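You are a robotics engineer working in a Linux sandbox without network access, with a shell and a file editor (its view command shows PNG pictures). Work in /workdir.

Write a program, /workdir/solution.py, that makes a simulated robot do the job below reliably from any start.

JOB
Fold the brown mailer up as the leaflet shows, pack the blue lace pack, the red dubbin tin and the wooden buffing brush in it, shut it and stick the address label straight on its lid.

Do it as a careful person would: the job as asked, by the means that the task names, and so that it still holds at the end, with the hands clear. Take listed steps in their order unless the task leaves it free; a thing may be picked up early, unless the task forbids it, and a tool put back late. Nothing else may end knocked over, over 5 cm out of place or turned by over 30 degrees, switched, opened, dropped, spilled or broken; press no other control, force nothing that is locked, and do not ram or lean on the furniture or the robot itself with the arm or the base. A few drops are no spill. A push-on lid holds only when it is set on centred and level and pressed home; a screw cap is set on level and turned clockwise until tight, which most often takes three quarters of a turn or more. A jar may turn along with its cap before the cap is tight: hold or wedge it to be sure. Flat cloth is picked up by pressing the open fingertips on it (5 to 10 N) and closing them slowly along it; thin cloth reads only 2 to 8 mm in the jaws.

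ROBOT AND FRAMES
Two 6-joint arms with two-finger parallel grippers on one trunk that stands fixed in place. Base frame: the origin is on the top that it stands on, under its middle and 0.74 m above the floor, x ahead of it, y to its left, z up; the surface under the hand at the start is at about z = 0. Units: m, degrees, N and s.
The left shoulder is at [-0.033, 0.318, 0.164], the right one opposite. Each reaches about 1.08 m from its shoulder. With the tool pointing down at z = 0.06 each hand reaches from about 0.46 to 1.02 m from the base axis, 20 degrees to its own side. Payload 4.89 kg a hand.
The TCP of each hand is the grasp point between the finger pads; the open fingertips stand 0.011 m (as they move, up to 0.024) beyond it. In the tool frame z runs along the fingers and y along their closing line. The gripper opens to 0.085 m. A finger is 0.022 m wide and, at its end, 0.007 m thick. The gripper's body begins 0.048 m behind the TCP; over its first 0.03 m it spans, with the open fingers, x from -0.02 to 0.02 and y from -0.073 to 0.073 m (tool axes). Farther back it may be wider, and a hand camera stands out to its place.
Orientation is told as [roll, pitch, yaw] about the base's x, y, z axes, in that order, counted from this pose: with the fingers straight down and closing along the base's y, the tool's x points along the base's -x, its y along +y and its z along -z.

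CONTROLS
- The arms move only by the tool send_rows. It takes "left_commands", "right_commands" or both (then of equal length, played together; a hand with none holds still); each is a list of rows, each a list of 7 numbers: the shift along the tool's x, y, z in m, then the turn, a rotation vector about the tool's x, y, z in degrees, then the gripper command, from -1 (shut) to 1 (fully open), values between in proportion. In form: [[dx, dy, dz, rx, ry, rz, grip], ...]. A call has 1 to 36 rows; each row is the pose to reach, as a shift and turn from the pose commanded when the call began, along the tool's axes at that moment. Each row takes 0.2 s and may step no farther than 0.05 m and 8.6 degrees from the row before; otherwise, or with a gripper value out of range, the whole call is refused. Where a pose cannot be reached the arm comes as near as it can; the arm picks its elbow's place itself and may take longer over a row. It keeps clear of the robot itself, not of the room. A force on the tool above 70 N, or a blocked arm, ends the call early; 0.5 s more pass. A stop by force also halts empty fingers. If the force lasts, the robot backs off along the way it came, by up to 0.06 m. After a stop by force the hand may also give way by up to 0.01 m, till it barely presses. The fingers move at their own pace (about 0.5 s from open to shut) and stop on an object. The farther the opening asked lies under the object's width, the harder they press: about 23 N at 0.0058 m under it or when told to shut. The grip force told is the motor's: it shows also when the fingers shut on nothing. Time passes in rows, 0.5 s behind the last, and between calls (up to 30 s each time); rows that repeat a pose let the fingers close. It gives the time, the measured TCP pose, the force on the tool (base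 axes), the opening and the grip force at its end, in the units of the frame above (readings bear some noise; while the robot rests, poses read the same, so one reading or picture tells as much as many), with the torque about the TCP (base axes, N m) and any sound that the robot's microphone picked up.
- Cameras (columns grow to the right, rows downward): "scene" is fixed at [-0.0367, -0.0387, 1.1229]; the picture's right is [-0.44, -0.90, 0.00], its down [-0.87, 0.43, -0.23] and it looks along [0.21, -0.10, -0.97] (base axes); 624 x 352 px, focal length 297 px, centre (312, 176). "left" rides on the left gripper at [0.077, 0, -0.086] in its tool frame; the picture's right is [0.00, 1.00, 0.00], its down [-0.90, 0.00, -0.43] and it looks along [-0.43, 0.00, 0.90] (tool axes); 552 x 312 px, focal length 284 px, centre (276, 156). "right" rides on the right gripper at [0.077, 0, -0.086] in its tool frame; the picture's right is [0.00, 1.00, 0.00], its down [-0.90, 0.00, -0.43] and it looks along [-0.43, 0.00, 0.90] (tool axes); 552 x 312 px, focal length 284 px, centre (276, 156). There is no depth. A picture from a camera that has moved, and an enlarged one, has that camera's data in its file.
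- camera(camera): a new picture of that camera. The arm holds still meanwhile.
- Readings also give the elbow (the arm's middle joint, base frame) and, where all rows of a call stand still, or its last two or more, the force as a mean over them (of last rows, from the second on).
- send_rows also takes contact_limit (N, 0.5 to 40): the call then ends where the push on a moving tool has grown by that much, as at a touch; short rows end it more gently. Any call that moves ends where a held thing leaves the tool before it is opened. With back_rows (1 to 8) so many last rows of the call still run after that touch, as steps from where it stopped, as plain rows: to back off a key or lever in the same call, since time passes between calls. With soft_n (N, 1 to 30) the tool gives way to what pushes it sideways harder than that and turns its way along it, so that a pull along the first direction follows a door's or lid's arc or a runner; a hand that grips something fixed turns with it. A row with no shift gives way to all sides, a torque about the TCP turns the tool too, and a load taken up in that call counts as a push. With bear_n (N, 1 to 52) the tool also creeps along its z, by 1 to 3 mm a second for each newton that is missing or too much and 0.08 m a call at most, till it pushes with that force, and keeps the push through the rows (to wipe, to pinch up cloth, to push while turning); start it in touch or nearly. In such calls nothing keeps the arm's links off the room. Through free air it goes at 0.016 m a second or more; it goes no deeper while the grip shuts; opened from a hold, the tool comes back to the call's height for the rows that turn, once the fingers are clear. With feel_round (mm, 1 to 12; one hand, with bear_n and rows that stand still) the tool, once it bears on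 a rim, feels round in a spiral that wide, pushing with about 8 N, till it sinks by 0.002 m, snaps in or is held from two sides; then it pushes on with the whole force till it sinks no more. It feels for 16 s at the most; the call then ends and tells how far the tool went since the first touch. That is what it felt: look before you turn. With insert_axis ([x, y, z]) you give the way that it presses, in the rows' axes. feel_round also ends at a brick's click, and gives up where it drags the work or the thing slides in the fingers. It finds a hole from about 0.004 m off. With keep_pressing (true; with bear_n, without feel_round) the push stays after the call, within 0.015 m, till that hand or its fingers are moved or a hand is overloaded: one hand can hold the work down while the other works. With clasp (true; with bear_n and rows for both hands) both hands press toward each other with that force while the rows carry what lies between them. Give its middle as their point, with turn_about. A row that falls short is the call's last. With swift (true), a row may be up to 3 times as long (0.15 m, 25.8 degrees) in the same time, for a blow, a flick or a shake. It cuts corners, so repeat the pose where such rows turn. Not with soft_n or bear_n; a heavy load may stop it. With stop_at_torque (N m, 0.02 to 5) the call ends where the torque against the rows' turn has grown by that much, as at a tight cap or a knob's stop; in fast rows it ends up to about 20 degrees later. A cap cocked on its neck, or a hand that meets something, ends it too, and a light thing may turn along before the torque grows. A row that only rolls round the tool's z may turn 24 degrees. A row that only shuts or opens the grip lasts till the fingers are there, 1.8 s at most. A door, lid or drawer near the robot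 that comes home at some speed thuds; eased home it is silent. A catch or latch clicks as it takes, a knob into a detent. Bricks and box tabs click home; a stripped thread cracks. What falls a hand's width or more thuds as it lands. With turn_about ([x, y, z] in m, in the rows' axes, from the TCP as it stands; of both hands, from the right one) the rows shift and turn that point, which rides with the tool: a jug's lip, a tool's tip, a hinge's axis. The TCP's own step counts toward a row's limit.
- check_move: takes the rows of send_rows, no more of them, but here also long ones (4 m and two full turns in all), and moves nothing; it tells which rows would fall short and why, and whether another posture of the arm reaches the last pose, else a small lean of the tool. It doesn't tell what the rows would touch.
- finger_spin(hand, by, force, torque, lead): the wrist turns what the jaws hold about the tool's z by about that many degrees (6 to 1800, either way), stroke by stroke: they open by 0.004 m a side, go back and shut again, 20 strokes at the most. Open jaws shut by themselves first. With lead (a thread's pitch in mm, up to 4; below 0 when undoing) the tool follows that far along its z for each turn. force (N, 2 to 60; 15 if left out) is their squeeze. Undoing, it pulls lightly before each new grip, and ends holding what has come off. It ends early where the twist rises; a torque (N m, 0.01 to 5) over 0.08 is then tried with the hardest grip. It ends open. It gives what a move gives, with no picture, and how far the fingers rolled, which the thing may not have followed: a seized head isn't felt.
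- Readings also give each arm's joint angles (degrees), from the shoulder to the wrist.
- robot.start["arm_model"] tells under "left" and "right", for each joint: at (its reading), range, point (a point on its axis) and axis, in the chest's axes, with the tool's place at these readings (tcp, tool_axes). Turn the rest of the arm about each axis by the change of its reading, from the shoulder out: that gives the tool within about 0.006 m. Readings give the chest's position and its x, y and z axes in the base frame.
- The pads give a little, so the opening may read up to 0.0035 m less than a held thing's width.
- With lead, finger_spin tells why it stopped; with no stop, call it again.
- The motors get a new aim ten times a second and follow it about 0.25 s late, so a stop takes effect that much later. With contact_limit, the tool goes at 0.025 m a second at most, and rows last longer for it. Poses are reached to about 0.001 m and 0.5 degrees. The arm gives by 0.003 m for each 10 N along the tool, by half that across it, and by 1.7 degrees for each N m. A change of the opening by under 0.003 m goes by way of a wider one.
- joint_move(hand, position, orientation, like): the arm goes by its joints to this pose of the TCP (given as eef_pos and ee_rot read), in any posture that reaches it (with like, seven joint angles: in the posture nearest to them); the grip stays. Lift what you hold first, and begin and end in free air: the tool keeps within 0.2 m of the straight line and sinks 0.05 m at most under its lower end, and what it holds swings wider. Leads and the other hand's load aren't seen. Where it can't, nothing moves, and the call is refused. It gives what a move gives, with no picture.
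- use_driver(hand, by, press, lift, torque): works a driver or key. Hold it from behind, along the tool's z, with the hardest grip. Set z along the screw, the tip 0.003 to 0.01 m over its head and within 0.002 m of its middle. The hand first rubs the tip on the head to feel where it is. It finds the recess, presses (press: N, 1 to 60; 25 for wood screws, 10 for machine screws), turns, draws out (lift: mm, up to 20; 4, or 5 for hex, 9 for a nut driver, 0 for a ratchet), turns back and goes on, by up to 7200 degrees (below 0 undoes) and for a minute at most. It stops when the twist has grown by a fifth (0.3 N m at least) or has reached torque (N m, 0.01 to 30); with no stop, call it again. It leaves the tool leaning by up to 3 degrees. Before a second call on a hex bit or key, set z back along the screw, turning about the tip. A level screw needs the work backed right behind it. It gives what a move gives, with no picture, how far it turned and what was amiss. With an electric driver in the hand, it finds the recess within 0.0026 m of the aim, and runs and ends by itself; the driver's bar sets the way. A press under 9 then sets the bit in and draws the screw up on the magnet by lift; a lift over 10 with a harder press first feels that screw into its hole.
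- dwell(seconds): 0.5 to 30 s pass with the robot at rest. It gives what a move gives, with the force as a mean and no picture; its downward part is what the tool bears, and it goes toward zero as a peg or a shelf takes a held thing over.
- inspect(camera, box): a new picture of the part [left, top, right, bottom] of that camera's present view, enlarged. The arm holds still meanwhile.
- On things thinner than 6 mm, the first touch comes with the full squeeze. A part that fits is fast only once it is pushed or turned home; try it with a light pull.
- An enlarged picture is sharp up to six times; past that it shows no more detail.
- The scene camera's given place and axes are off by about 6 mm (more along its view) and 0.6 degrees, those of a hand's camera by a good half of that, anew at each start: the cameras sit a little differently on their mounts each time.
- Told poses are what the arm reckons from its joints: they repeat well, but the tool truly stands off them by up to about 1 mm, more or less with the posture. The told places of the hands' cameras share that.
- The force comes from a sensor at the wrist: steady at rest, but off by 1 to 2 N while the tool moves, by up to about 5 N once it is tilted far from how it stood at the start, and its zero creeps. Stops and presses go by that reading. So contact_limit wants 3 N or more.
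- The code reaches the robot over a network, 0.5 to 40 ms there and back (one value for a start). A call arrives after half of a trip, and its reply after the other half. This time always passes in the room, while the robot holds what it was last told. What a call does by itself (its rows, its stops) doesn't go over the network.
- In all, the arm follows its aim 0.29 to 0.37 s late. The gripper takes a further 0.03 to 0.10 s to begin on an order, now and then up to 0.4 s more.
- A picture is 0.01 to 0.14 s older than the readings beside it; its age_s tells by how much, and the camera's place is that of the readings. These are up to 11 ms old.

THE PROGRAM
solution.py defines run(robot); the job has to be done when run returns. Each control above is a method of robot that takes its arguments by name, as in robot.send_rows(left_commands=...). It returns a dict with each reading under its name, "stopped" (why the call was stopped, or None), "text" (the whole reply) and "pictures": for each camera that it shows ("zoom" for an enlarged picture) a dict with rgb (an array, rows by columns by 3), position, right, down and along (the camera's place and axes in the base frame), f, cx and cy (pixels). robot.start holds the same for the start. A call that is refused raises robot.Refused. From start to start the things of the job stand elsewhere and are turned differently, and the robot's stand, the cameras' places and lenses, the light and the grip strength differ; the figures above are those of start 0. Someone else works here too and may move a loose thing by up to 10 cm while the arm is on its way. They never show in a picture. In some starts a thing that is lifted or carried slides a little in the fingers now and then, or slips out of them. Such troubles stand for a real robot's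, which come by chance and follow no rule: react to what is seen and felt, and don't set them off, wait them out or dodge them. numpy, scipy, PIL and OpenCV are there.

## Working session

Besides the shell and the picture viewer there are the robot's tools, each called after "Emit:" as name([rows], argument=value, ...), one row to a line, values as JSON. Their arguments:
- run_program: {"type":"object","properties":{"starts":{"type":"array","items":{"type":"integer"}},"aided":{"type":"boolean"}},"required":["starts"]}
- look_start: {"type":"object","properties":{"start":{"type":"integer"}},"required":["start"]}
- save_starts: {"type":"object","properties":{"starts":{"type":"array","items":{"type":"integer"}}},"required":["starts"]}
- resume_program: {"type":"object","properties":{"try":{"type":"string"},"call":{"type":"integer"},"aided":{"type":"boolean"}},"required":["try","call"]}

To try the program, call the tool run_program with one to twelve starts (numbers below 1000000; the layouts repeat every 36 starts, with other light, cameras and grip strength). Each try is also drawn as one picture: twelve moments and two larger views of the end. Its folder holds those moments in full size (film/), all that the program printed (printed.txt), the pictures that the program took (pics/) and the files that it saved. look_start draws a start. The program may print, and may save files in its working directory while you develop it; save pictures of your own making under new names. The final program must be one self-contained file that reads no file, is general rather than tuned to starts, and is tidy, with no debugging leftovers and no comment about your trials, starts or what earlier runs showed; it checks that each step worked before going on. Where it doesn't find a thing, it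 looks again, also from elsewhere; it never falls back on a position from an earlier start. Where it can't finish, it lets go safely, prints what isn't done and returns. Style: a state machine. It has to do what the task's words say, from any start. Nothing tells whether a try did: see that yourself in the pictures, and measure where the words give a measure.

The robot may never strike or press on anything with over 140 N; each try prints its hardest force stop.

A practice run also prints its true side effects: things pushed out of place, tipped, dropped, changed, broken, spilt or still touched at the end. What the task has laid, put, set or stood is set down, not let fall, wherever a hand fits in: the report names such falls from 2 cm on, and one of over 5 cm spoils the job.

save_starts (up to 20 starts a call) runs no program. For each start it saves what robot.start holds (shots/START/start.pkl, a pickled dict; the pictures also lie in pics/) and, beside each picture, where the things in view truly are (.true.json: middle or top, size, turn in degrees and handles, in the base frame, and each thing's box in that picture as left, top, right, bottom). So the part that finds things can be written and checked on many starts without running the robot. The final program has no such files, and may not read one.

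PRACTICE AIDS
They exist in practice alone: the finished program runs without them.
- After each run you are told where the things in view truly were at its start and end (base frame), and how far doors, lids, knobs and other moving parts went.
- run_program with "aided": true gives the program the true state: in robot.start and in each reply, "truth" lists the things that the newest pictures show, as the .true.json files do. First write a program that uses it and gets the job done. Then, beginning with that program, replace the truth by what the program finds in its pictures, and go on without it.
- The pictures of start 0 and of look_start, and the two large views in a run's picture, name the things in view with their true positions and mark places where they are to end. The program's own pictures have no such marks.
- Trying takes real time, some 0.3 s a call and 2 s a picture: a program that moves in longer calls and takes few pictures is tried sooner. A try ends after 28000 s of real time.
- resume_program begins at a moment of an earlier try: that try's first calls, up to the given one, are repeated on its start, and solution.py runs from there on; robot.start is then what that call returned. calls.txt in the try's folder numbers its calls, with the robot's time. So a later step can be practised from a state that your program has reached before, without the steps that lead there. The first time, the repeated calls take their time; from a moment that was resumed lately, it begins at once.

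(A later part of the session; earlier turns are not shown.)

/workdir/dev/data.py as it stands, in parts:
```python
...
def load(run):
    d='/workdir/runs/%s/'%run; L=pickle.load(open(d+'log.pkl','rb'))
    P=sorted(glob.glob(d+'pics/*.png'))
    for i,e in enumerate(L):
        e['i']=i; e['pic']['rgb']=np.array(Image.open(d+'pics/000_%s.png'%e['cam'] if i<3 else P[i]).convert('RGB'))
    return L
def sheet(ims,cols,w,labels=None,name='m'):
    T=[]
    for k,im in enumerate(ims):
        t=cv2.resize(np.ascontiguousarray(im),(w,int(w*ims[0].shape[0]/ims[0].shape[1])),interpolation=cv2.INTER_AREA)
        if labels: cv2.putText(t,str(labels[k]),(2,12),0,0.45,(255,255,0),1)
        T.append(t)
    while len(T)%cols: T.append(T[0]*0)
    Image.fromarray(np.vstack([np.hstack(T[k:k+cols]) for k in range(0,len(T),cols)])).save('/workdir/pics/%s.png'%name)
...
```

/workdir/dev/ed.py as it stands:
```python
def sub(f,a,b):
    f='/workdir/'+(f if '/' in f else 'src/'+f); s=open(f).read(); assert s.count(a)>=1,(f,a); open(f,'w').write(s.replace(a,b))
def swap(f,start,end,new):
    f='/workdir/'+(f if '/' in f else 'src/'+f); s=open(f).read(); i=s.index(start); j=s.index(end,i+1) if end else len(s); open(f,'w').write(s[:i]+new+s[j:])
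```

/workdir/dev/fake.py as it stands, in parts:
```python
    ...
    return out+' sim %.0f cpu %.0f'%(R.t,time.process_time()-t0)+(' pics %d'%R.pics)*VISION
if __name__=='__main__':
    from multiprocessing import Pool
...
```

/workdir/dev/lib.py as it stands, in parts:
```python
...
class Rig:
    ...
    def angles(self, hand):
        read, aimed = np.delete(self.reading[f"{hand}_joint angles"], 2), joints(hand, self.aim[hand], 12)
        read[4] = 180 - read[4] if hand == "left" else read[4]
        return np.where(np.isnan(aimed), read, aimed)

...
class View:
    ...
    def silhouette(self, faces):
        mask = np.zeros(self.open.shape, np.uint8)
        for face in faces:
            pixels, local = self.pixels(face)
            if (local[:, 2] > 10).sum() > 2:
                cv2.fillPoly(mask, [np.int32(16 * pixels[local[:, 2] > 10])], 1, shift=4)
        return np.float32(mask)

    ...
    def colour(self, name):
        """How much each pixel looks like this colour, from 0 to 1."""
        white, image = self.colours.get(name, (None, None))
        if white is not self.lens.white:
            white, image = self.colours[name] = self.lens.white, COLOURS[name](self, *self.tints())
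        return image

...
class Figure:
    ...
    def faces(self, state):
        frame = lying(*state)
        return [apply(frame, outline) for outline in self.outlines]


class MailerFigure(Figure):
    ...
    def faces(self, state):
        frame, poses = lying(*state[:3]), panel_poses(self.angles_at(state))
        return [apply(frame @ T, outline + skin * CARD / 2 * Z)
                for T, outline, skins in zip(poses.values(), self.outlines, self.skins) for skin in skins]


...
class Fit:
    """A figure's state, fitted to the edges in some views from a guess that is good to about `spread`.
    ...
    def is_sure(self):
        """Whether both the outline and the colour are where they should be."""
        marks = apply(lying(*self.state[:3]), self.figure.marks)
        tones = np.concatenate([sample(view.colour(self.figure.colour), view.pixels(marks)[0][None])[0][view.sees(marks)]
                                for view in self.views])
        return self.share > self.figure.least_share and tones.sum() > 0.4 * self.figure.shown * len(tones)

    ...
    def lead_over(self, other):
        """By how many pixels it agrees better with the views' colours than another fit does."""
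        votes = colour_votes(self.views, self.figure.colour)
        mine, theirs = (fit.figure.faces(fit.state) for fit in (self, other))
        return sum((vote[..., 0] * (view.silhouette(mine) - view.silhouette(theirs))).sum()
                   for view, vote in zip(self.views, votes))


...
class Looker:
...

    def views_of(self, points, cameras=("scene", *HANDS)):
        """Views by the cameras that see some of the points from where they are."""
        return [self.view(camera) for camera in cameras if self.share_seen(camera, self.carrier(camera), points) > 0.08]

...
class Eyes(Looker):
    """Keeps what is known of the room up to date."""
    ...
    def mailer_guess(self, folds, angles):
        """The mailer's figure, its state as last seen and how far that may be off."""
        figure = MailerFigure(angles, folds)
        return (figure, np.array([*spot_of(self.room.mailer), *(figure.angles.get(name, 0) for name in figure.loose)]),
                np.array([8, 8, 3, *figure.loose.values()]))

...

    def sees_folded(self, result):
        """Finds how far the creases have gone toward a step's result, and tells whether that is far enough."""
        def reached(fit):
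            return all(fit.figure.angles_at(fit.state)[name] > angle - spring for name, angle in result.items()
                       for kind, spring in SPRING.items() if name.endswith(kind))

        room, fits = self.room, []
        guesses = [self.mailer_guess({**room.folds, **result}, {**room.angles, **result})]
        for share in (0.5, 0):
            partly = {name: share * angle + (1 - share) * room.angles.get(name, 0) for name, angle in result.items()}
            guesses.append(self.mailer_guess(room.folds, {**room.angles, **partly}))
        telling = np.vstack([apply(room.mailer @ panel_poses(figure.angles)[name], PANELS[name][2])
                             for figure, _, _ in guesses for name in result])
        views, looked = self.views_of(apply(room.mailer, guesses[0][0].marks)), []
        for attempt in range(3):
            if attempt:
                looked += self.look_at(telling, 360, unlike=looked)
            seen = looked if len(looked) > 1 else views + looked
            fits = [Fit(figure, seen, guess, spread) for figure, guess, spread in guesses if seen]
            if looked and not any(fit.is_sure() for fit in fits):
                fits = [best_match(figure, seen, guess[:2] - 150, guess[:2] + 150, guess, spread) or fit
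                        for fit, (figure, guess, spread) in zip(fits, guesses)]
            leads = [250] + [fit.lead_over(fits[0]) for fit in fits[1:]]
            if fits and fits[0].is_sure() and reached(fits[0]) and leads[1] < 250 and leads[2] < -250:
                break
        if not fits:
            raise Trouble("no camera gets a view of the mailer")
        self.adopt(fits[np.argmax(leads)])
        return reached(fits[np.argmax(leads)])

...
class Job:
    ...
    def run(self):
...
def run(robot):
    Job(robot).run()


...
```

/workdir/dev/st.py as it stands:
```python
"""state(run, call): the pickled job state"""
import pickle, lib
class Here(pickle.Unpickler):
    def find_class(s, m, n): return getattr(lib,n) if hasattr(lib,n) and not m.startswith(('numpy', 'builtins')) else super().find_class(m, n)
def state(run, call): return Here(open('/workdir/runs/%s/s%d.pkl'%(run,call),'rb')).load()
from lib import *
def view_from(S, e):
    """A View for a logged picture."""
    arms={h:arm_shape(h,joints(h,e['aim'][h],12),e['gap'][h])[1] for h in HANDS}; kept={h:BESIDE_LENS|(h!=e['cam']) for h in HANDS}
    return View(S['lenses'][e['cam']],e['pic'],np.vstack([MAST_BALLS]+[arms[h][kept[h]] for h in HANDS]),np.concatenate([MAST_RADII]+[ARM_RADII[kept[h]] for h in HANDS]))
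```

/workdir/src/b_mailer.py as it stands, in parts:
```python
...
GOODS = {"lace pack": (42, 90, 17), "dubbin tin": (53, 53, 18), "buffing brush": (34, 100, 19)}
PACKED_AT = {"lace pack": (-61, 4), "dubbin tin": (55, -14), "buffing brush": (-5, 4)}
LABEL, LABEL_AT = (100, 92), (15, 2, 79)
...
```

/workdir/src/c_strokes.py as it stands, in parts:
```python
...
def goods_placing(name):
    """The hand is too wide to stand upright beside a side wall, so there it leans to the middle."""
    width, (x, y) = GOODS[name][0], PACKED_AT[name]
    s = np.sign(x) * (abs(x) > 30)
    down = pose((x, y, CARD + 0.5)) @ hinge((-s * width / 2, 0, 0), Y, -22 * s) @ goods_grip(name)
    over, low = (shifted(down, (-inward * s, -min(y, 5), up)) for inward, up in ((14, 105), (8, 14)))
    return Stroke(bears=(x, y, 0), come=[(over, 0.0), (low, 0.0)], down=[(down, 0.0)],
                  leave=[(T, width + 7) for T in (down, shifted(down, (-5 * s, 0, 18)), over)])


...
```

```bash
cd /workdir/dev; cat > /tmp/e10.py <<'E'
from ed import *
sub('b_mailer.py','{"lace pack": (-61, 4), "dubbin tin": (55, -14), "buffing brush": (-5, 4)}','{"lace pack": (-59, 6), "dubbin tin": (56, -14), "buffing brush": (-3, 6)}')
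sub('c_strokes.py','(T, width + 7) for T','(T, width + 6) for T')
E
python - < /tmp/e10.py; cat > folded.py <<'E'
"""folded.py RUN CALL: replay sees_folded"""
from data import *
from st import *
import sys
def replay(run,call,draw=False):
    L=load(run); S=state(run,call); room=S['room']; result=S['job']['way'].step.result
    es=[e for e in L if call<e['call']<=call+12 and 'sees_folded' in e['tag']]
    views=[view_from(S,e) for e in es]; n=sum('views_of' in e['tag'] for e in es)
    ey=Eyes.__new__(Eyes); ey.room=room
    guesses=[ey.mailer_guess({**room.folds, **result}, {**room.angles, **result})]
    for share in (0.5,0):
        partly={name: share*angle+(1-share)*room.angles.get(name,0) for name,angle in result.items()}
        guesses.append(ey.mailer_guess(room.folds,{**room.angles,**partly}))
    for seen in (views[:n],views[:n+1],views[n:])[:len(views)-n+1]:
        fits=[Fit(f,seen,g,s) for f,g,s in guesses]
        print(run[-3:],call,' | '.join('%s %.2f%s %d'%(','.join('%.0f'%x for x in f.state[3:]),f.share,'s'*int(f.is_sure()),f.lead_over(fits[0])) for f in fits))
    ims=[]
    for e,v in zip(es,views):
        im=e['pic']['rgb'].copy()
        for f,c in zip(fits[::2],((0,255,0),(255,0,0))):
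            m=v.silhouette(f.figure.faces(f.state)); cs,_=cv2.findContours(np.uint8(m),cv2.RETR_LIST,cv2.CHAIN_APPROX_NONE); cv2.drawContours(im,cs,-1,c,1)
        ims.append(im)
    if draw: sheet(ims[-4:]+[np.uint8(255*np.dstack([v.colour('brown')*(0.4+0.6*v.open)]*3)) for v in views[-4:]],4,350)
if __name__=='__main__': replay(sys.argv[1],int(sys.argv[2]),True)
E
python folded.py 088_start200 392; python folded.py 088_start194 361
```

```text
200 392 89,92,-2,1,90,88 0.86s 0 | 89,92,-2,1,44,88 0.86s 12 | 89,92,-2,1,17,88 0.88s 126
200 392 89,92,-2,0,90,88 0.89s 0 | 89,92,-2,0,90,88 0.90s -15 | 90,92,-2,0,17,87 0.79s 266
200 392 91,91,-2,0,90,90 0.67s 0 | 90,92,-1,-3,48,86 0.59s 143 | 90,92,-1,-2,1,86 0.52 504
194 361 90,92,-2,1,92,83 0.93s 0 | 90,92,-1,1,43,83 0.93s -34 | 90,92,-2,1,16,83 0.90s -3
194 361 90,91,-2,1,92,88 0.88s 0 | 90,91,-2,1,87,89 0.88s -51 | 90,91,-1,1,16,88 0.82s 189
194 361 91,92,-2,1,90,89 0.69s 0 | 91,92,-2,0,43,89 0.63s 119 | 90,90,1,-1,1,88 0.52 263
```

View /workdir/pics/m.png

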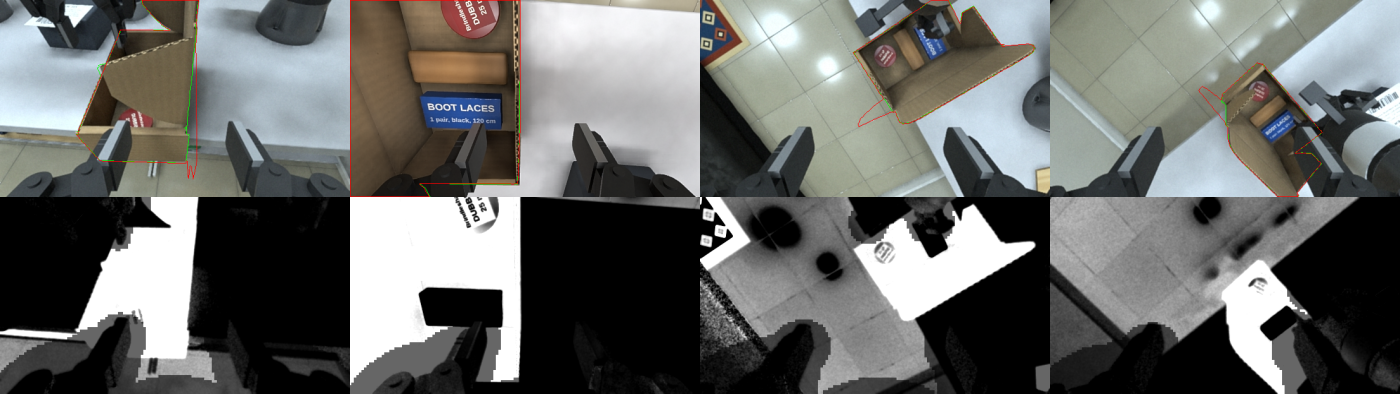

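```bash
cd /workdir; wc -l src/*.py; grep -n "def \|^class " src/f_sight.py; ls dev; ls runs | tail -30
```

```text
   241 src/a_geom.py
   121 src/b_mailer.py
   452 src/c_strokes.py
   548 src/d_plan.py
   245 src/e_rig.py
   388 src/f_sight.py
   363 src/g_eyes.py
   390 src/h_job.py
  2748 total
7:def camera_pose(picture):
12:def hidden(eye, points, balls, radii):
21:def ramp(value, none, full):
39:class Lens:
42:    def __init__(self, name, picture):
48:    def frames(self, local):
52:    def balance(self, views):
63:class View:
66:    def __init__(self, lens, picture, balls, radii):
78:    def eye(self):
81:    def pixels(self, points):
86:    def sees(self, points):
90:    def silhouette(self, faces):
98:    def tints(self):
103:    def shade(self):
107:    def colour(self, name):
114:    def flattened(self, image, corner, step, size):
124:def sample(image, pixels):
128:def slab(outline, low, high):
134:def oblong(width, length):
138:def dots(xs, ys, z):
142:class Figure:
147:    def __init__(self, colour, faces, marks, blanks, period=360.0, edge_colour=None, shown=1.0):
153:    def faces(self, state):
158:class MailerFigure(Figure):
162:    def __init__(self, angles, folds):
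181:    def angles_at(self, state):
184:    def faces(self, state):
190:def slab_figure(colour, outline, low, high, border=8.0, period=180.0):
198:def goods_figure(name, level):
233:def mosaic(views, votes, corner, step, size):
239:def colour_votes(views, colour):
243:def table_extent(views):
256:def clutter(views, table, known):
269:def red_speck(views, table):
276:def locate(figure, views, low, high):
302:def find_edges(view, image, faces, reach):
328:class Fit:
332:    def __init__(self, figure, views, guess, spread, reaches=(24, 16, 10, 6, 4, 3), lenses=()):
372:    def is_sure(self):
379:    def doubt(self):
383:    def lead_over(self, other):
__pycache__
aid.py
build.sh
cal.py
cal2.py
calls.py
col.py
d1.py
d2.py
d3.py
d4.py
data.py
diag.py
drags.py
ed.py
exp.py
fail.py
fake.py
folded.py
fwmap.py
fws.py
fwv.py
fwv2.py
kin.py
lab.py
layouts.py
lib.py
lifts.py
maps.py
mk.sh
mk_layouts.py
mont.py
ortho.py
packs.py
peels.py
picks.py
pr.py
pr2.py
pr3.py
pr4.py
probe.pkl
probe.py
probe2.pkl
rolls.py
shuts.py
st.py
stops.py
t1.py
t_drop.py
t_full.py
t_head.py
t_label.py
t_layouts.py
t_peel.py
t_probe.py
t_push.py
t_rec.py
top.py
tumbles.py
vm.py
vt.py
why_route.py
085_start150
085_start154
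085_start155
085_start157
085_start162
085_start166
085_start167
085_start168
085_start169
085_start171
085_start172
085_start178
086_start150
086_start166
086_start167
086_start171
087_start192
087_start205
088_start194
088_start195
088_start196
088_start197
088_start200
088_start204
088_start207
088_start208
088_start209
088_start210
088_start211
088_start212
```

```bash
cd /workdir; cat src/f_sight.py; cat dev/folded.py
```

```text
# --------------------------------------------------------------------------
# Finding things in pictures
# --------------------------------------------------------------------------

def camera_pose(picture):
    axes = np.transpose([picture[name] for name in ("right", "down", "along")])
    return pose(1000 * np.array(picture["position"]), Rotation.from_matrix(axes).as_matrix())


def hidden(eye, points, balls, radii):
    """Which points a set of balls hides from the eye."""
    rays, balls = np.float32(points - eye), np.float32(balls - eye)
    reach = norm(rays)[:, None]
    ahead = rays @ balls.T / reach
    along = np.clip(ahead, 0, reach)
    return (along * (along - 2 * ahead) < np.float32(radii ** 2 - norm(balls) ** 2)).any(1)


def ramp(value, none, full):
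    return np.clip((value - none) / (full - none), 0, 1)


COLOURS = {
    "brown": lambda view, red, yellow, warmth: ramp(warmth, 3, 26) * ramp(view.logs[..., 2], 548, 535),
    "pale": lambda view, red, yellow, warmth: ramp(warmth, 24, 1),
    "orange": lambda view, red, yellow, warmth: ramp(red - 0.2 * yellow, 8, 19) * ramp(red, 50, 38),
    "red": lambda view, red, yellow, warmth: ramp(red - 0.6 * yellow, 8, 45),
    "blue": lambda view, red, yellow, warmth: ramp(warmth, -3, -40),
    "cream": lambda view, red, yellow, warmth: ramp(yellow, 0, 5),
    "grey": lambda view, red, yellow, warmth: ramp(np.hypot(cv2.blur(red, (5, 5)) / 2, cv2.blur(yellow, (5, 5))), 4.5, 1.5),
    "vivid": lambda view, red, yellow, warmth: ramp(np.hypot(red, yellow), 10, 25),
    "dark": lambda view, red, yellow, warmth: ramp(view.shade(), 25, 70) * ramp(np.hypot(red, yellow), 32, 20),
    "light": lambda view, red, yellow, warmth: ramp(view.shade(), 85, 5),
}


class Lens:
    """What is learnt of a camera: how it really sits on its mount, and the colour that it gives the grey table."""

    def __init__(self, name, picture):
        self.name, self.offset, self.white, self.balanced = name, np.eye(4), np.float32([2, 2]), False
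        self.f, self.centre = picture["f"], np.array([picture["cx"], picture["cy"]]) - 0.5
        self.spread = np.repeat((6.0, 0.6) if name == "scene" else (3.5, 0.35), 3)
        self.wobble = 12.0 if name == "scene" else 4.0  # how far off one picture's place may be

    def frames(self, local):
        """Which points, given in the camera's frame, are inside its picture."""
        return (self.f * np.abs(local[:, :2]) < self.centre * local[:, 2:]).all(1)

    def balance(self, views):
        """Finds the commonest near-grey between the robot's feet."""
        points = dots(range(-60, 340, 12), range(-480, 481, 12), 0)
        logs = np.vstack([sample(view.logs, view.pixels(points)[0][None])[0][view.sees(points)] for view in views])
        tints = -np.diff(logs[(logs.max(1) < 550) & (logs.min(1) > 460)])
        for reach in (16, 12, 8, 6, 4):
            near = norm(tints - self.white) < reach
            if near.sum() > 40:
                self.white, self.balanced = np.median(tints[near], 0), True


class View:
    """A picture, less the parts that the robot covers."""

    def __init__(self, lens, picture, balls, radii):
        self.lens, self.told = lens, camera_pose(picture)
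        self.f, self.centre, self.colours = lens.f, lens.centre, {}
        self.logs = 100 * np.log(cv2.GaussianBlur(np.float32(picture["rgb"]), (0, 0), 0.7) + 8)
        rows, columns = self.logs.shape[:2]
        v, u = np.mgrid[1.5:rows:4, 1.5:columns:4]
        rays = np.stack([u - self.centre[0], v - self.centre[1], 0 * u + self.f], -1).reshape(-1, 3)
        covered = hidden(np.zeros(3), 3000 / self.f * rays, apply(inv(self.told), balls), radii + 4).reshape(u.shape)
        self.open = np.float32(cv2.resize(np.float32(covered), (columns, rows)) == 0)
        if lens.name == "scene":  # dark housings stand close before it
            self.open *= 1 - cv2.dilate(cv2.erode(np.uint8(self.shade() > 50), np.ones((31, 31))), np.ones((41, 41)))

    def eye(self):
        return self.told @ self.lens.offset

    def pixels(self, points):
        """Where points show in the picture, and where they are in the camera's frame."""
        local = apply(inv(self.eye()), points)
        return self.centre + self.f * local[..., :2] / np.maximum(local[..., 2:], 10), local

    def sees(self, points):
        pixels, local = self.pixels(points)
        return (sample(self.open, pixels[None])[0] == 1) & (local[:, 2] > 30)

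    def silhouette(self, faces):
        mask = np.zeros(self.open.shape, np.uint8)
        for face in faces:
            pixels, local = self.pixels(face)
            if (local[:, 2] > 10).sum() > 2:
                cv2.fillPoly(mask, [np.int32(16 * pixels[local[:, 2] > 10])], 1, shift=4)
        return np.float32(mask)

    def tints(self):
        """Redness and yellowness against the table's grey, and the warmth of both, which is 30 for the card."""
        red, yellow = (self.logs[..., k] - self.logs[..., k + 1] - self.lens.white[k] for k in (0, 1))
        return red, yellow, 0.47 * red + 0.88 * yellow

    def shade(self):
        """How much darker than the light parts of the picture each pixel is."""
        return np.percentile(self.logs[::4, ::4, 2], 80) - self.logs[..., 2]

    def colour(self, name):
        """How much each pixel looks like this colour, from 0 to 1."""
        white, image = self.colours.get(name, (None, None))
        if white is not self.lens.white:
            white, image = self.colours[name] = self.lens.white, COLOURS[name](self, *self.tints())
        return image

    def flattened(self, image, corner, step, size):
        """An image of this view, laid on a level grid (rows along x) that begins at a corner."""
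        inward = inv(self.eye())
        plane = np.column_stack([step * inward[:3, 1], step * inward[:3, 0], apply(inward, corner)])
        to_pixels = np.array([(self.f, 0, self.centre[0]), (0, self.f, self.centre[1]), Z]) @ plane
        flat = cv2.warpPerspective(image, to_pixels, tuple(size[::-1]), flags=cv2.INTER_LINEAR | cv2.WARP_INVERSE_MAP)
        flat[np.add.outer(plane[2, 1] * np.arange(size[0]), plane[2, 0] * np.arange(size[1])) + plane[2, 2] < 30] = 0
        return flat


def sample(image, pixels):
    return cv2.remap(image, np.float32(pixels), None, cv2.INTER_LINEAR)


def slab(outline, low, high):
    """The faces of an upright prism."""
    under, over = (np.array([(x, y, z) for x, y, *_ in outline], float) for z in (low, high))
    return [over, under] + [np.array([under[k - 1], under[k], over[k], over[k - 1]]) for k in range(len(outline))]


def oblong(width, length):
    return [(x * width / 2, y * length / 2) for x, y in ((1, -1), (1, 1), (-1, 1), (-1, -1))]


def dots(xs, ys, z):
    return np.array([(x, y, z) for x in xs for y in ys], float)


class Figure:
    """The look of a rigid thing: faces whose outline parts its colour from the rest, and marks and
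    blanks where that colour is and where it isn't. The thing itself may hide all but the share `shown`
    of them. Its state is its spot."""

    def __init__(self, colour, faces, marks, blanks, period=360.0, edge_colour=None, shown=1.0):
        self.colour, self.edge_colour, self.period = colour, edge_colour or colour, period
        self.outlines = [along_outline(face, 6) for face in faces]
        self.marks, self.blanks, self.shown, self.tumbled = marks, blanks, shown, []
        self.least_share = 0.36 if edge_colour else 0.55 * shown

    def faces(self, state):
        frame = lying(*state)
        return [apply(frame, outline) for outline in self.outlines]


class MailerFigure(Figure):
    """The mailer with its creases at these angles. Its state is its spot and the angles
    of the creases that are off the table and not locked by the folds made so far."""

    def __init__(self, angles, folds):
        self.angles, self.loose = dict(angles), {}
        locked = [f"{side} {name}" for side in SIDES if f"{side} inner wall" in folds for name in SIDE_PANELS]
        for name, (parent, _, _) in PANELS.items():
            if (name in angles or parent in self.loose) and name not in locked:
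                self.loose[name] = 14 if name in angles and name != "lid" else 10
        if locked:
            self.angles["front wall"], self.loose["front wall"] = 87, 3
        if "lid" in folds:
            self.angles["back wall"], self.loose = 90, {"front wall": 3, "back wall": 2, "lid": 6}
        poses = panel_poses(self.angles)
        marks = [apply(T, 0.85 * along_outline(PANELS[name][2], 45) + 0.15 * PANELS[name][2].mean(0))
                 for name, T in poses.items()]
        around = dots(range(-300, 301, 25), range(-175, 351, 25), 0)
        off = box_distance(mailer_boxes(np.eye(4), [angles]), around)
        super().__init__("brown", [outline for _, _, outline in PANELS.values()], np.vstack(marks),
                         around[(off > 14) & (off < 40)])
        self.skins = [(1,) if T[2, 2] == 1 else (1, -1) for T in poses.values()]

    def angles_at(self, state):
        return {**self.angles, **dict(zip(self.loose, state[3:]))}

    def faces(self, state):
        frame, poses = lying(*state[:3]), panel_poses(self.angles_at(state))
        return [apply(frame @ T, outline + skin * CARD / 2 * Z)
                for T, outline, skins in zip(poses.values(), self.outlines, self.skins) for skin in skins]


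def slab_figure(colour, outline, low, high, border=8.0, period=180.0):
    faces = slab(outline, low, high)[:1 if low == high else None]
    rim = along_outline(faces[0], 2 * border)
    inside, outside = (rim * (*(1 + s * border / np.max(outline, 0)), 1) for s in (-0.8, 1.5))
    return Figure(colour, faces, inside, outside, period)


@functools.cache
def goods_figure(name, level):
    """How one of the goods looks on this level, and how it may look after a fall."""
    width, length, height = GOODS[name]
    if name == "lace pack":
        upright, tumbled = slab_figure("blue", oblong(width, length), level, level + height), []
    elif name == "buffing brush":
        upright = slab_figure("orange", oblong(width, length), level + 8, level + height)
        tumbled = [slab_figure("orange", oblong(11, length), level, level + width, 5)]
    else:
        disc = width / 2 * np.array([heading(way) for way in range(0, 360, 12)])
        upright, on_rim = slab_figure("red", disc[:, :2], level, level + height, period=1), disc[:, ::-1]
        tumbled = [Figure("red", [on_rim + (x, 0, level + width / 2) for x in (1, 9)],
                          on_rim[on_rim[:, 2] > 9] + (5, 0, level + width / 2), 1.5 * disc + (level + 30) * Z, shown=0.7),
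                   Figure("red", slab(disc[:, :2], level, level + 8), disc + (level + 4) * Z,
                          np.vstack([1.4 * disc, 0.5 * disc + height * Z]) + level * Z, period=1, shown=0.35)]
    upright.tumbled = tumbled
    return upright


FIGURES = {
    "mailer": MailerFigure({}, {}),
    "leaflet": Figure("brown", [apply(LEAFLET_FACE @ pose(151.5 * Y), slab(oblong(420, 303), 0, 0)[0])],
                      apply(LEAFLET_FACE, dots(range(-162, 163, 81), (65, 195), 0)),
                      apply(LEAFLET_FACE, dots(range(-162, 163, 54), (15, 145, 255), 0)), edge_colour="cream"),
    "board": slab_figure("brown", oblong(140, 270), 0, BOARD_TOP, 14),
    "feeder": Figure("dark", slab(oblong(*LABEL), 0, FEEDER_TOP)[:1],
                     np.vstack([dots(range(-50, 51, 25), (55, 85), FEEDER_TOP), dots((-55, 55), (-5, 15, 35), FEEDER_TOP)]),
                     dots((-41, -14, 14, 41), (-10, 14, 38), FEEDER_TOP), edge_colour="light"),
    **{name: goods_figure(name, BOARD_TOP) for name in GOODS},
}
FEEDER_BODY = Figure("dark", slab(np.add(oblong(120, 110), (0, 40)), 0, FEEDER_TOP), FIGURES["feeder"].marks, None)
STUCK_LABEL = slab_figure("pale", oblong(*LABEL), LABEL_AT[2], LABEL_AT[2], 5)
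ROUGH = np.array([10.0, 10.0, 6.0])  # how far off a spot may be before it is fitted


def mosaic(views, votes, corner, step, size):
    """The mean of the views' votes (value times weight, weight) on a level grid, and their weight."""
    total = sum(view.flattened(vote, corner, step, size) for view, vote in zip(views, votes))
    return total[..., 0] / (total[..., 1] + 0.1), total[..., 1]


def colour_votes(views, colour):
    return [np.dstack([(2 * view.colour(colour) - 1) * view.open, view.open]) for view in views]


def table_extent(views):
    """The lowest and highest x and y at which the views show the grey table, or the robot stands on it."""
    corner, step, extent = np.array([-800.0, -1600.0]), 5, np.array([(-20.0, -490.0), (130.0, 490.0)])
    if views:
        votes = [vote * (view.logs.max(2, keepdims=True) < 552) for view, vote in zip(views, colour_votes(views, "grey"))]
        grey = np.uint8(mosaic(views, votes, (*corner, 0), step, (360, 640))[0] > 0.1)
        grey = cv2.morphologyEx(grey, cv2.MORPH_OPEN, np.ones((9, 9)))
        for axis in (0, 1):
            span = [*extent[:, axis], *(corner[axis] + step * np.flatnonzero(grey.sum(1 - axis) * step > 160))]
            extent[:, axis] = min(span), max(span)
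    return extent


def clutter(views, table, known):
    """Blocks for the coloured things on the table that are none of those known, given as sets of points."""
    votes, step, blocks = colour_votes(views, "vivid"), 10, {}
    for view, vote in zip(views, votes):
        hulls = [points[cv2.convexHull(np.float32(view.pixels(points)[0]), returnPoints=False)[:, 0]] for points in known]
        vote *= 1 - cv2.dilate(view.silhouette(hulls), np.ones((7, 7)))[..., None]
    vivid = mosaic(views, votes, (*(table[0] + 20), 0), step, np.int32((table[1] - table[0] - 40) / step))[0] > 0.6
    for k, cells in enumerate(ndimage.find_objects(ndimage.label(ndimage.binary_opening(vivid, np.ones((4, 4))))[0])):
        low, high = (table[0] + 20 + step * np.array([getattr(cut, end) for cut in cells]) for end in ("start", "stop"))
        blocks[f"clutter {k}"] = Box(np.eye(4), (*(low - step), 0), (*high, 60))
    return blocks


def red_speck(views, table):
    """Where on the table the views show most red, or None. No more than a speck shows of the tin when it is upside down."""
    votes = [np.dstack([view.colour("red") * view.open, view.open]) for view in views]
    amount = cv2.blur(mosaic(views, votes, (*(table[0] + 15), 0), 5, np.int32(table[1] - table[0] - 30) // 5)[0], (13, 13))
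    return table[0] + 15 + 5 * np.array(np.unravel_index(amount.argmax(), amount.shape)) if amount.max() > 0.018 else None


def locate(figure, views, low, high):
    """The few spots between two corners at which a figure's marks agree best with the views, and how well (up to 1)."""
    points = np.vstack([figure.marks, figure.blanks])
    weights = np.concatenate([np.full(len(each), s / len(each)) for each, s in ((figure.marks, 1), (figure.blanks, -1))])
    step = 5 if norm(points[:, :2]).max() < 120 else 10
    reach = int(norm(points[:, :2]).max() / step) + 1
    cells = np.int32((np.subtract(high, low)) / step) + 1
    levels, level_of = np.unique(np.round(points[:, 2] / 6) * 6, return_inverse=True)
    votes = colour_votes(views, figure.colour)
    maps = [cv2.blur(mosaic(views, votes, (*(np.array(low) - reach * step), z), step, cells + 2 * reach)[0], (2, 2))
            for z in levels]
    best, yaws = np.full(cells, -np.inf, np.float32), np.zeros(cells)
    for yaw in np.arange(0, figure.period, min(150 / reach, 8)):
        places = np.minimum(np.int32(np.round((points @ rot(Z, yaw).T)[:, :2] / step + 0.5)) + reach, 2 * reach)
        score = np.zeros(cells, np.float32)
        for (i, j), level, weight in zip(places, level_of, weights):
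            cv2.scaleAdd(maps[level][i:i + cells[0], j:j + cells[1]], weight / 2, score, score)
        yaws[score > best], best = yaw, np.maximum(best, score)
    peaks = np.argwhere(best == ndimage.maximum_filter(best, 5))
    peaks = peaks[np.argsort(-best[tuple(peaks.T)])[:4]]
    return [(np.append(low + step * peak, yaws[tuple(peak)]), best[tuple(peak)]) for peak in peaks]


TAPS = np.arange(-14, 15)


def find_edges(view, image, faces, reach):
    """Looks across a figure's outline for the edge of its colour, up to `reach` away. Returns the outline's points
    in view (their numbers, places in the camera's frame, normals) and the edge's offsets in pixels, or NaN."""
    pixels, local = view.pixels(np.vstack(faces))
    ahead = view.pixels(np.vstack([np.roll(face, -1, 0) for face in faces]))[0] - pixels
    behind = pixels - view.pixels(np.vstack([np.roll(face, 1, 0) for face in faces]))[0]
    normals = ahead[:, ::-1] * (1, -1) / (norm(ahead)[:, None] + 1e-9)
    sides = sample(view.silhouette(faces), pixels[:, None] + normals[:, None] * np.array([-3, -1.6, 1.6, 3])[:, None])
    outward = np.round(sides) @ (1, 1, -1, -1) / 2
    straight = (ahead * behind).sum(1) > 0.8 * norm(ahead) * norm(behind)
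    rows = np.flatnonzero((np.abs(outward) == 1) & straight & (local[:, 2] > 30) & (norm(ahead) > 0.7))
    normals, stride = normals[rows] * outward[rows, None], np.maximum(reach * view.f / local[rows, 2] / 10, 0.6)
    if not len(rows):
        return rows, local[rows], normals, stride
    across = pixels[rows, None] + (stride[:, None] * normals)[:, None] * TAPS[:, None]
    profile, seen = sample(image, across), sample(view.open, across) == 1
    contrast = ndimage.correlate1d(profile, np.array([1, 1, 1, 1, 0, -1, -1, -1, -1]) / 4, mode="nearest")
    contrast *= ndimage.minimum_filter1d(seen, 7, mode="constant")
    peak = (contrast - 0.012 * np.abs(TAPS)).argmax(1)
    slope = np.maximum(-np.diff(profile), 0) ** 2 * (np.abs(TAPS[1:] - 0.5 - TAPS[peak, None]) < 3)
    offsets = stride * (slope @ (TAPS[1:] - 0.5)) / (slope.sum(1) + 1e-9)
    offsets[contrast[np.arange(len(rows)), peak] < 0.33] = np.nan
    kept = seen[:, np.abs(TAPS) <= 4].all(1)
    return rows[kept], local[rows[kept]], normals[kept], offsets[kept]


class Fit:
    """A figure's state, fitted to the edges in some views from a guess that is good to about `spread`.
    `error` is what remains of that, and `shares` tells for each view how much of the outline was found in place."""

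    def __init__(self, figure, views, guess, spread, reaches=(24, 16, 10, 6, 4, 3), lenses=()):
        self.figure, self.views, self.state, size = figure, views, np.array(guess, float), len(guess)
        spreads = np.concatenate([spread, *(lens.spread for lens in lenses), *([view.lens.wobble] * 3 for view in views)])
        images, gone = [view.colour(figure.edge_colour) for view in views], np.zeros(len(spreads))
        self.radius = norm(figure.marks[:, :2] - figure.marks[:, :2].mean(0)).max()
        for reach in np.minimum(reaches, 4 + self.radius / 5):
            faces = figure.faces(self.state)
            motions = np.stack([np.vstack(figure.faces(self.state + nudge)) - np.vstack(faces)
                                for nudge in 0.01 * np.eye(size)], -1) / 0.01
            parts = []
            for k, (view, image) in enumerate(zip(views, images)):
                rows, local, normals, offsets = find_edges(view, image, faces, reach)
                across = np.column_stack([normals, -(normals * local[:, :2]).sum(1) / local[:, 2]])
                slopes = np.zeros((len(rows), len(spreads)))
                slopes[:, :size] = np.einsum("ni,nij->nj", across @ view.eye()[:3, :3].T, motions[rows])
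                if view.lens in lenses:
                    first = size + 6 * lenses.index(view.lens)
                    slopes[:, first:first + 6] = -np.hstack([across, np.radians(np.cross(local, across))])
                first = size + 6 * len(lenses) + 3 * k
                slopes[:, first:first + 3] = -across
                pixel = local[:, 2] / view.f
                parts.append((slopes, offsets * pixel, np.hypot(0.7, 0.5 * pixel), np.full(len(rows), k)))
            slopes, offsets, noise, view_of = map(np.concatenate, zip(*parts))
            found, offsets = np.isfinite(offsets), np.nan_to_num(offsets)
            misses = offsets
            for tolerance in np.geomspace(reach, 0.3, 7):
                weights = found / (1 + (misses / (noise + tolerance)) ** 2) ** 2 / (2.5 * noise) ** 2
                firmness = (slopes.T * weights) @ slopes + np.diag(spreads ** -2.0)
                change = np.linalg.solve(firmness, slopes.T @ (weights * offsets) - gone / spreads ** 2)
                misses = offsets - slopes @ change
            gone[:size + 6 * len(lenses)] += change[:size + 6 * len(lenses)]
            self.state += change[:size]
            for lens, shift in zip(lenses, change[size:size + 6 * len(lenses)].reshape(-1, 6)):
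                lens.offset = lens.offset @ pose(shift[:3], Rotation.from_rotvec(shift[3:], degrees=True).as_matrix())
        good = found & (np.abs(misses) < 2.5 * noise)
        self.error = np.sqrt(np.diag(inv(firmness)))[:size]
        self.counts = np.bincount(view_of, minlength=len(views))
        self.shares = np.bincount(view_of, good, len(views)) / np.maximum(self.counts, 1)
        self.share = good.sum() / max(len(good), 12)

    def is_sure(self):
        """Whether both the outline and the colour are where they should be."""
        marks = apply(lying(*self.state[:3]), self.figure.marks)
        tones = np.concatenate([sample(view.colour(self.figure.colour), view.pixels(marks)[0][None])[0][view.sees(marks)]
                                for view in self.views])
        return self.share > self.figure.least_share and tones.sum() > 0.4 * self.figure.shown * len(tones)

    def doubt(self):
        """How far off its spot may still be."""
        return norm(self.error[:3] * (1, 1, min(self.radius, 150) / 60 * (self.figure.period > 1)))

    def lead_over(self, other):
        """By how many pixels it agrees better with the views' colours than another fit does."""
        votes = colour_votes(self.views, self.figure.colour)
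        mine, theirs = (fit.figure.faces(fit.state) for fit in (self, other))
        return sum((vote[..., 0] * (view.silhouette(mine) - view.silhouette(theirs))).sum()
                   for view, vote in zip(self.views, votes))
"""folded.py RUN CALL: replay sees_folded"""
from data import *
from st import *
import sys
def replay(run,call,draw=False):
    L=load(run); S=state(run,call); room=S['room']; result=S['job']['way'].step.result
    es=[e for e in L if call<e['call']<=call+12 and 'sees_folded' in e['tag']]
    views=[view_from(S,e) for e in es]; n=sum('views_of' in e['tag'] for e in es)
    ey=Eyes.__new__(Eyes); ey.room=room
    guesses=[ey.mailer_guess({**room.folds, **result}, {**room.angles, **result})]
    for share in (0.5,0):
        partly={name: share*angle+(1-share)*room.angles.get(name,0) for name,angle in result.items()}
        guesses.append(ey.mailer_guess(room.folds,{**room.angles,**partly}))
    for seen in (views[:n],views[:n+1],views[n:])[:len(views)-n+1]:
        fits=[Fit(f,seen,g,s) for f,g,s in guesses]
        print(run[-3:],call,' | '.join('%s %.2f%s %d'%(','.join('%.0f'%x for x in f.state[3:]),f.share,'s'*int(f.is_sure()),f.lead_over(fits[0])) for f in fits))
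    ims=[]
    for e,v in zip(es,views):
        im=e['pic']['rgb'].copy()
        for f,c in zip(fits[::2],((0,255,0),(255,0,0))):
            m=v.silhouette(f.figure.faces(f.state)); cs,_=cv2.findContours(np.uint8(m),cv2.RETR_LIST,cv2.CHAIN_APPROX_NONE); cv2.drawContours(im,cs,-1,c,1)
        ims.append(im)
    if draw: sheet(ims[-4:]+[np.uint8(255*np.dstack([v.colour('brown')*(0.4+0.6*v.open)]*3)) for v in views[-4:]],4,350)
if __name__=='__main__': replay(sys.argv[1],int(sys.argv[2]),True)
```

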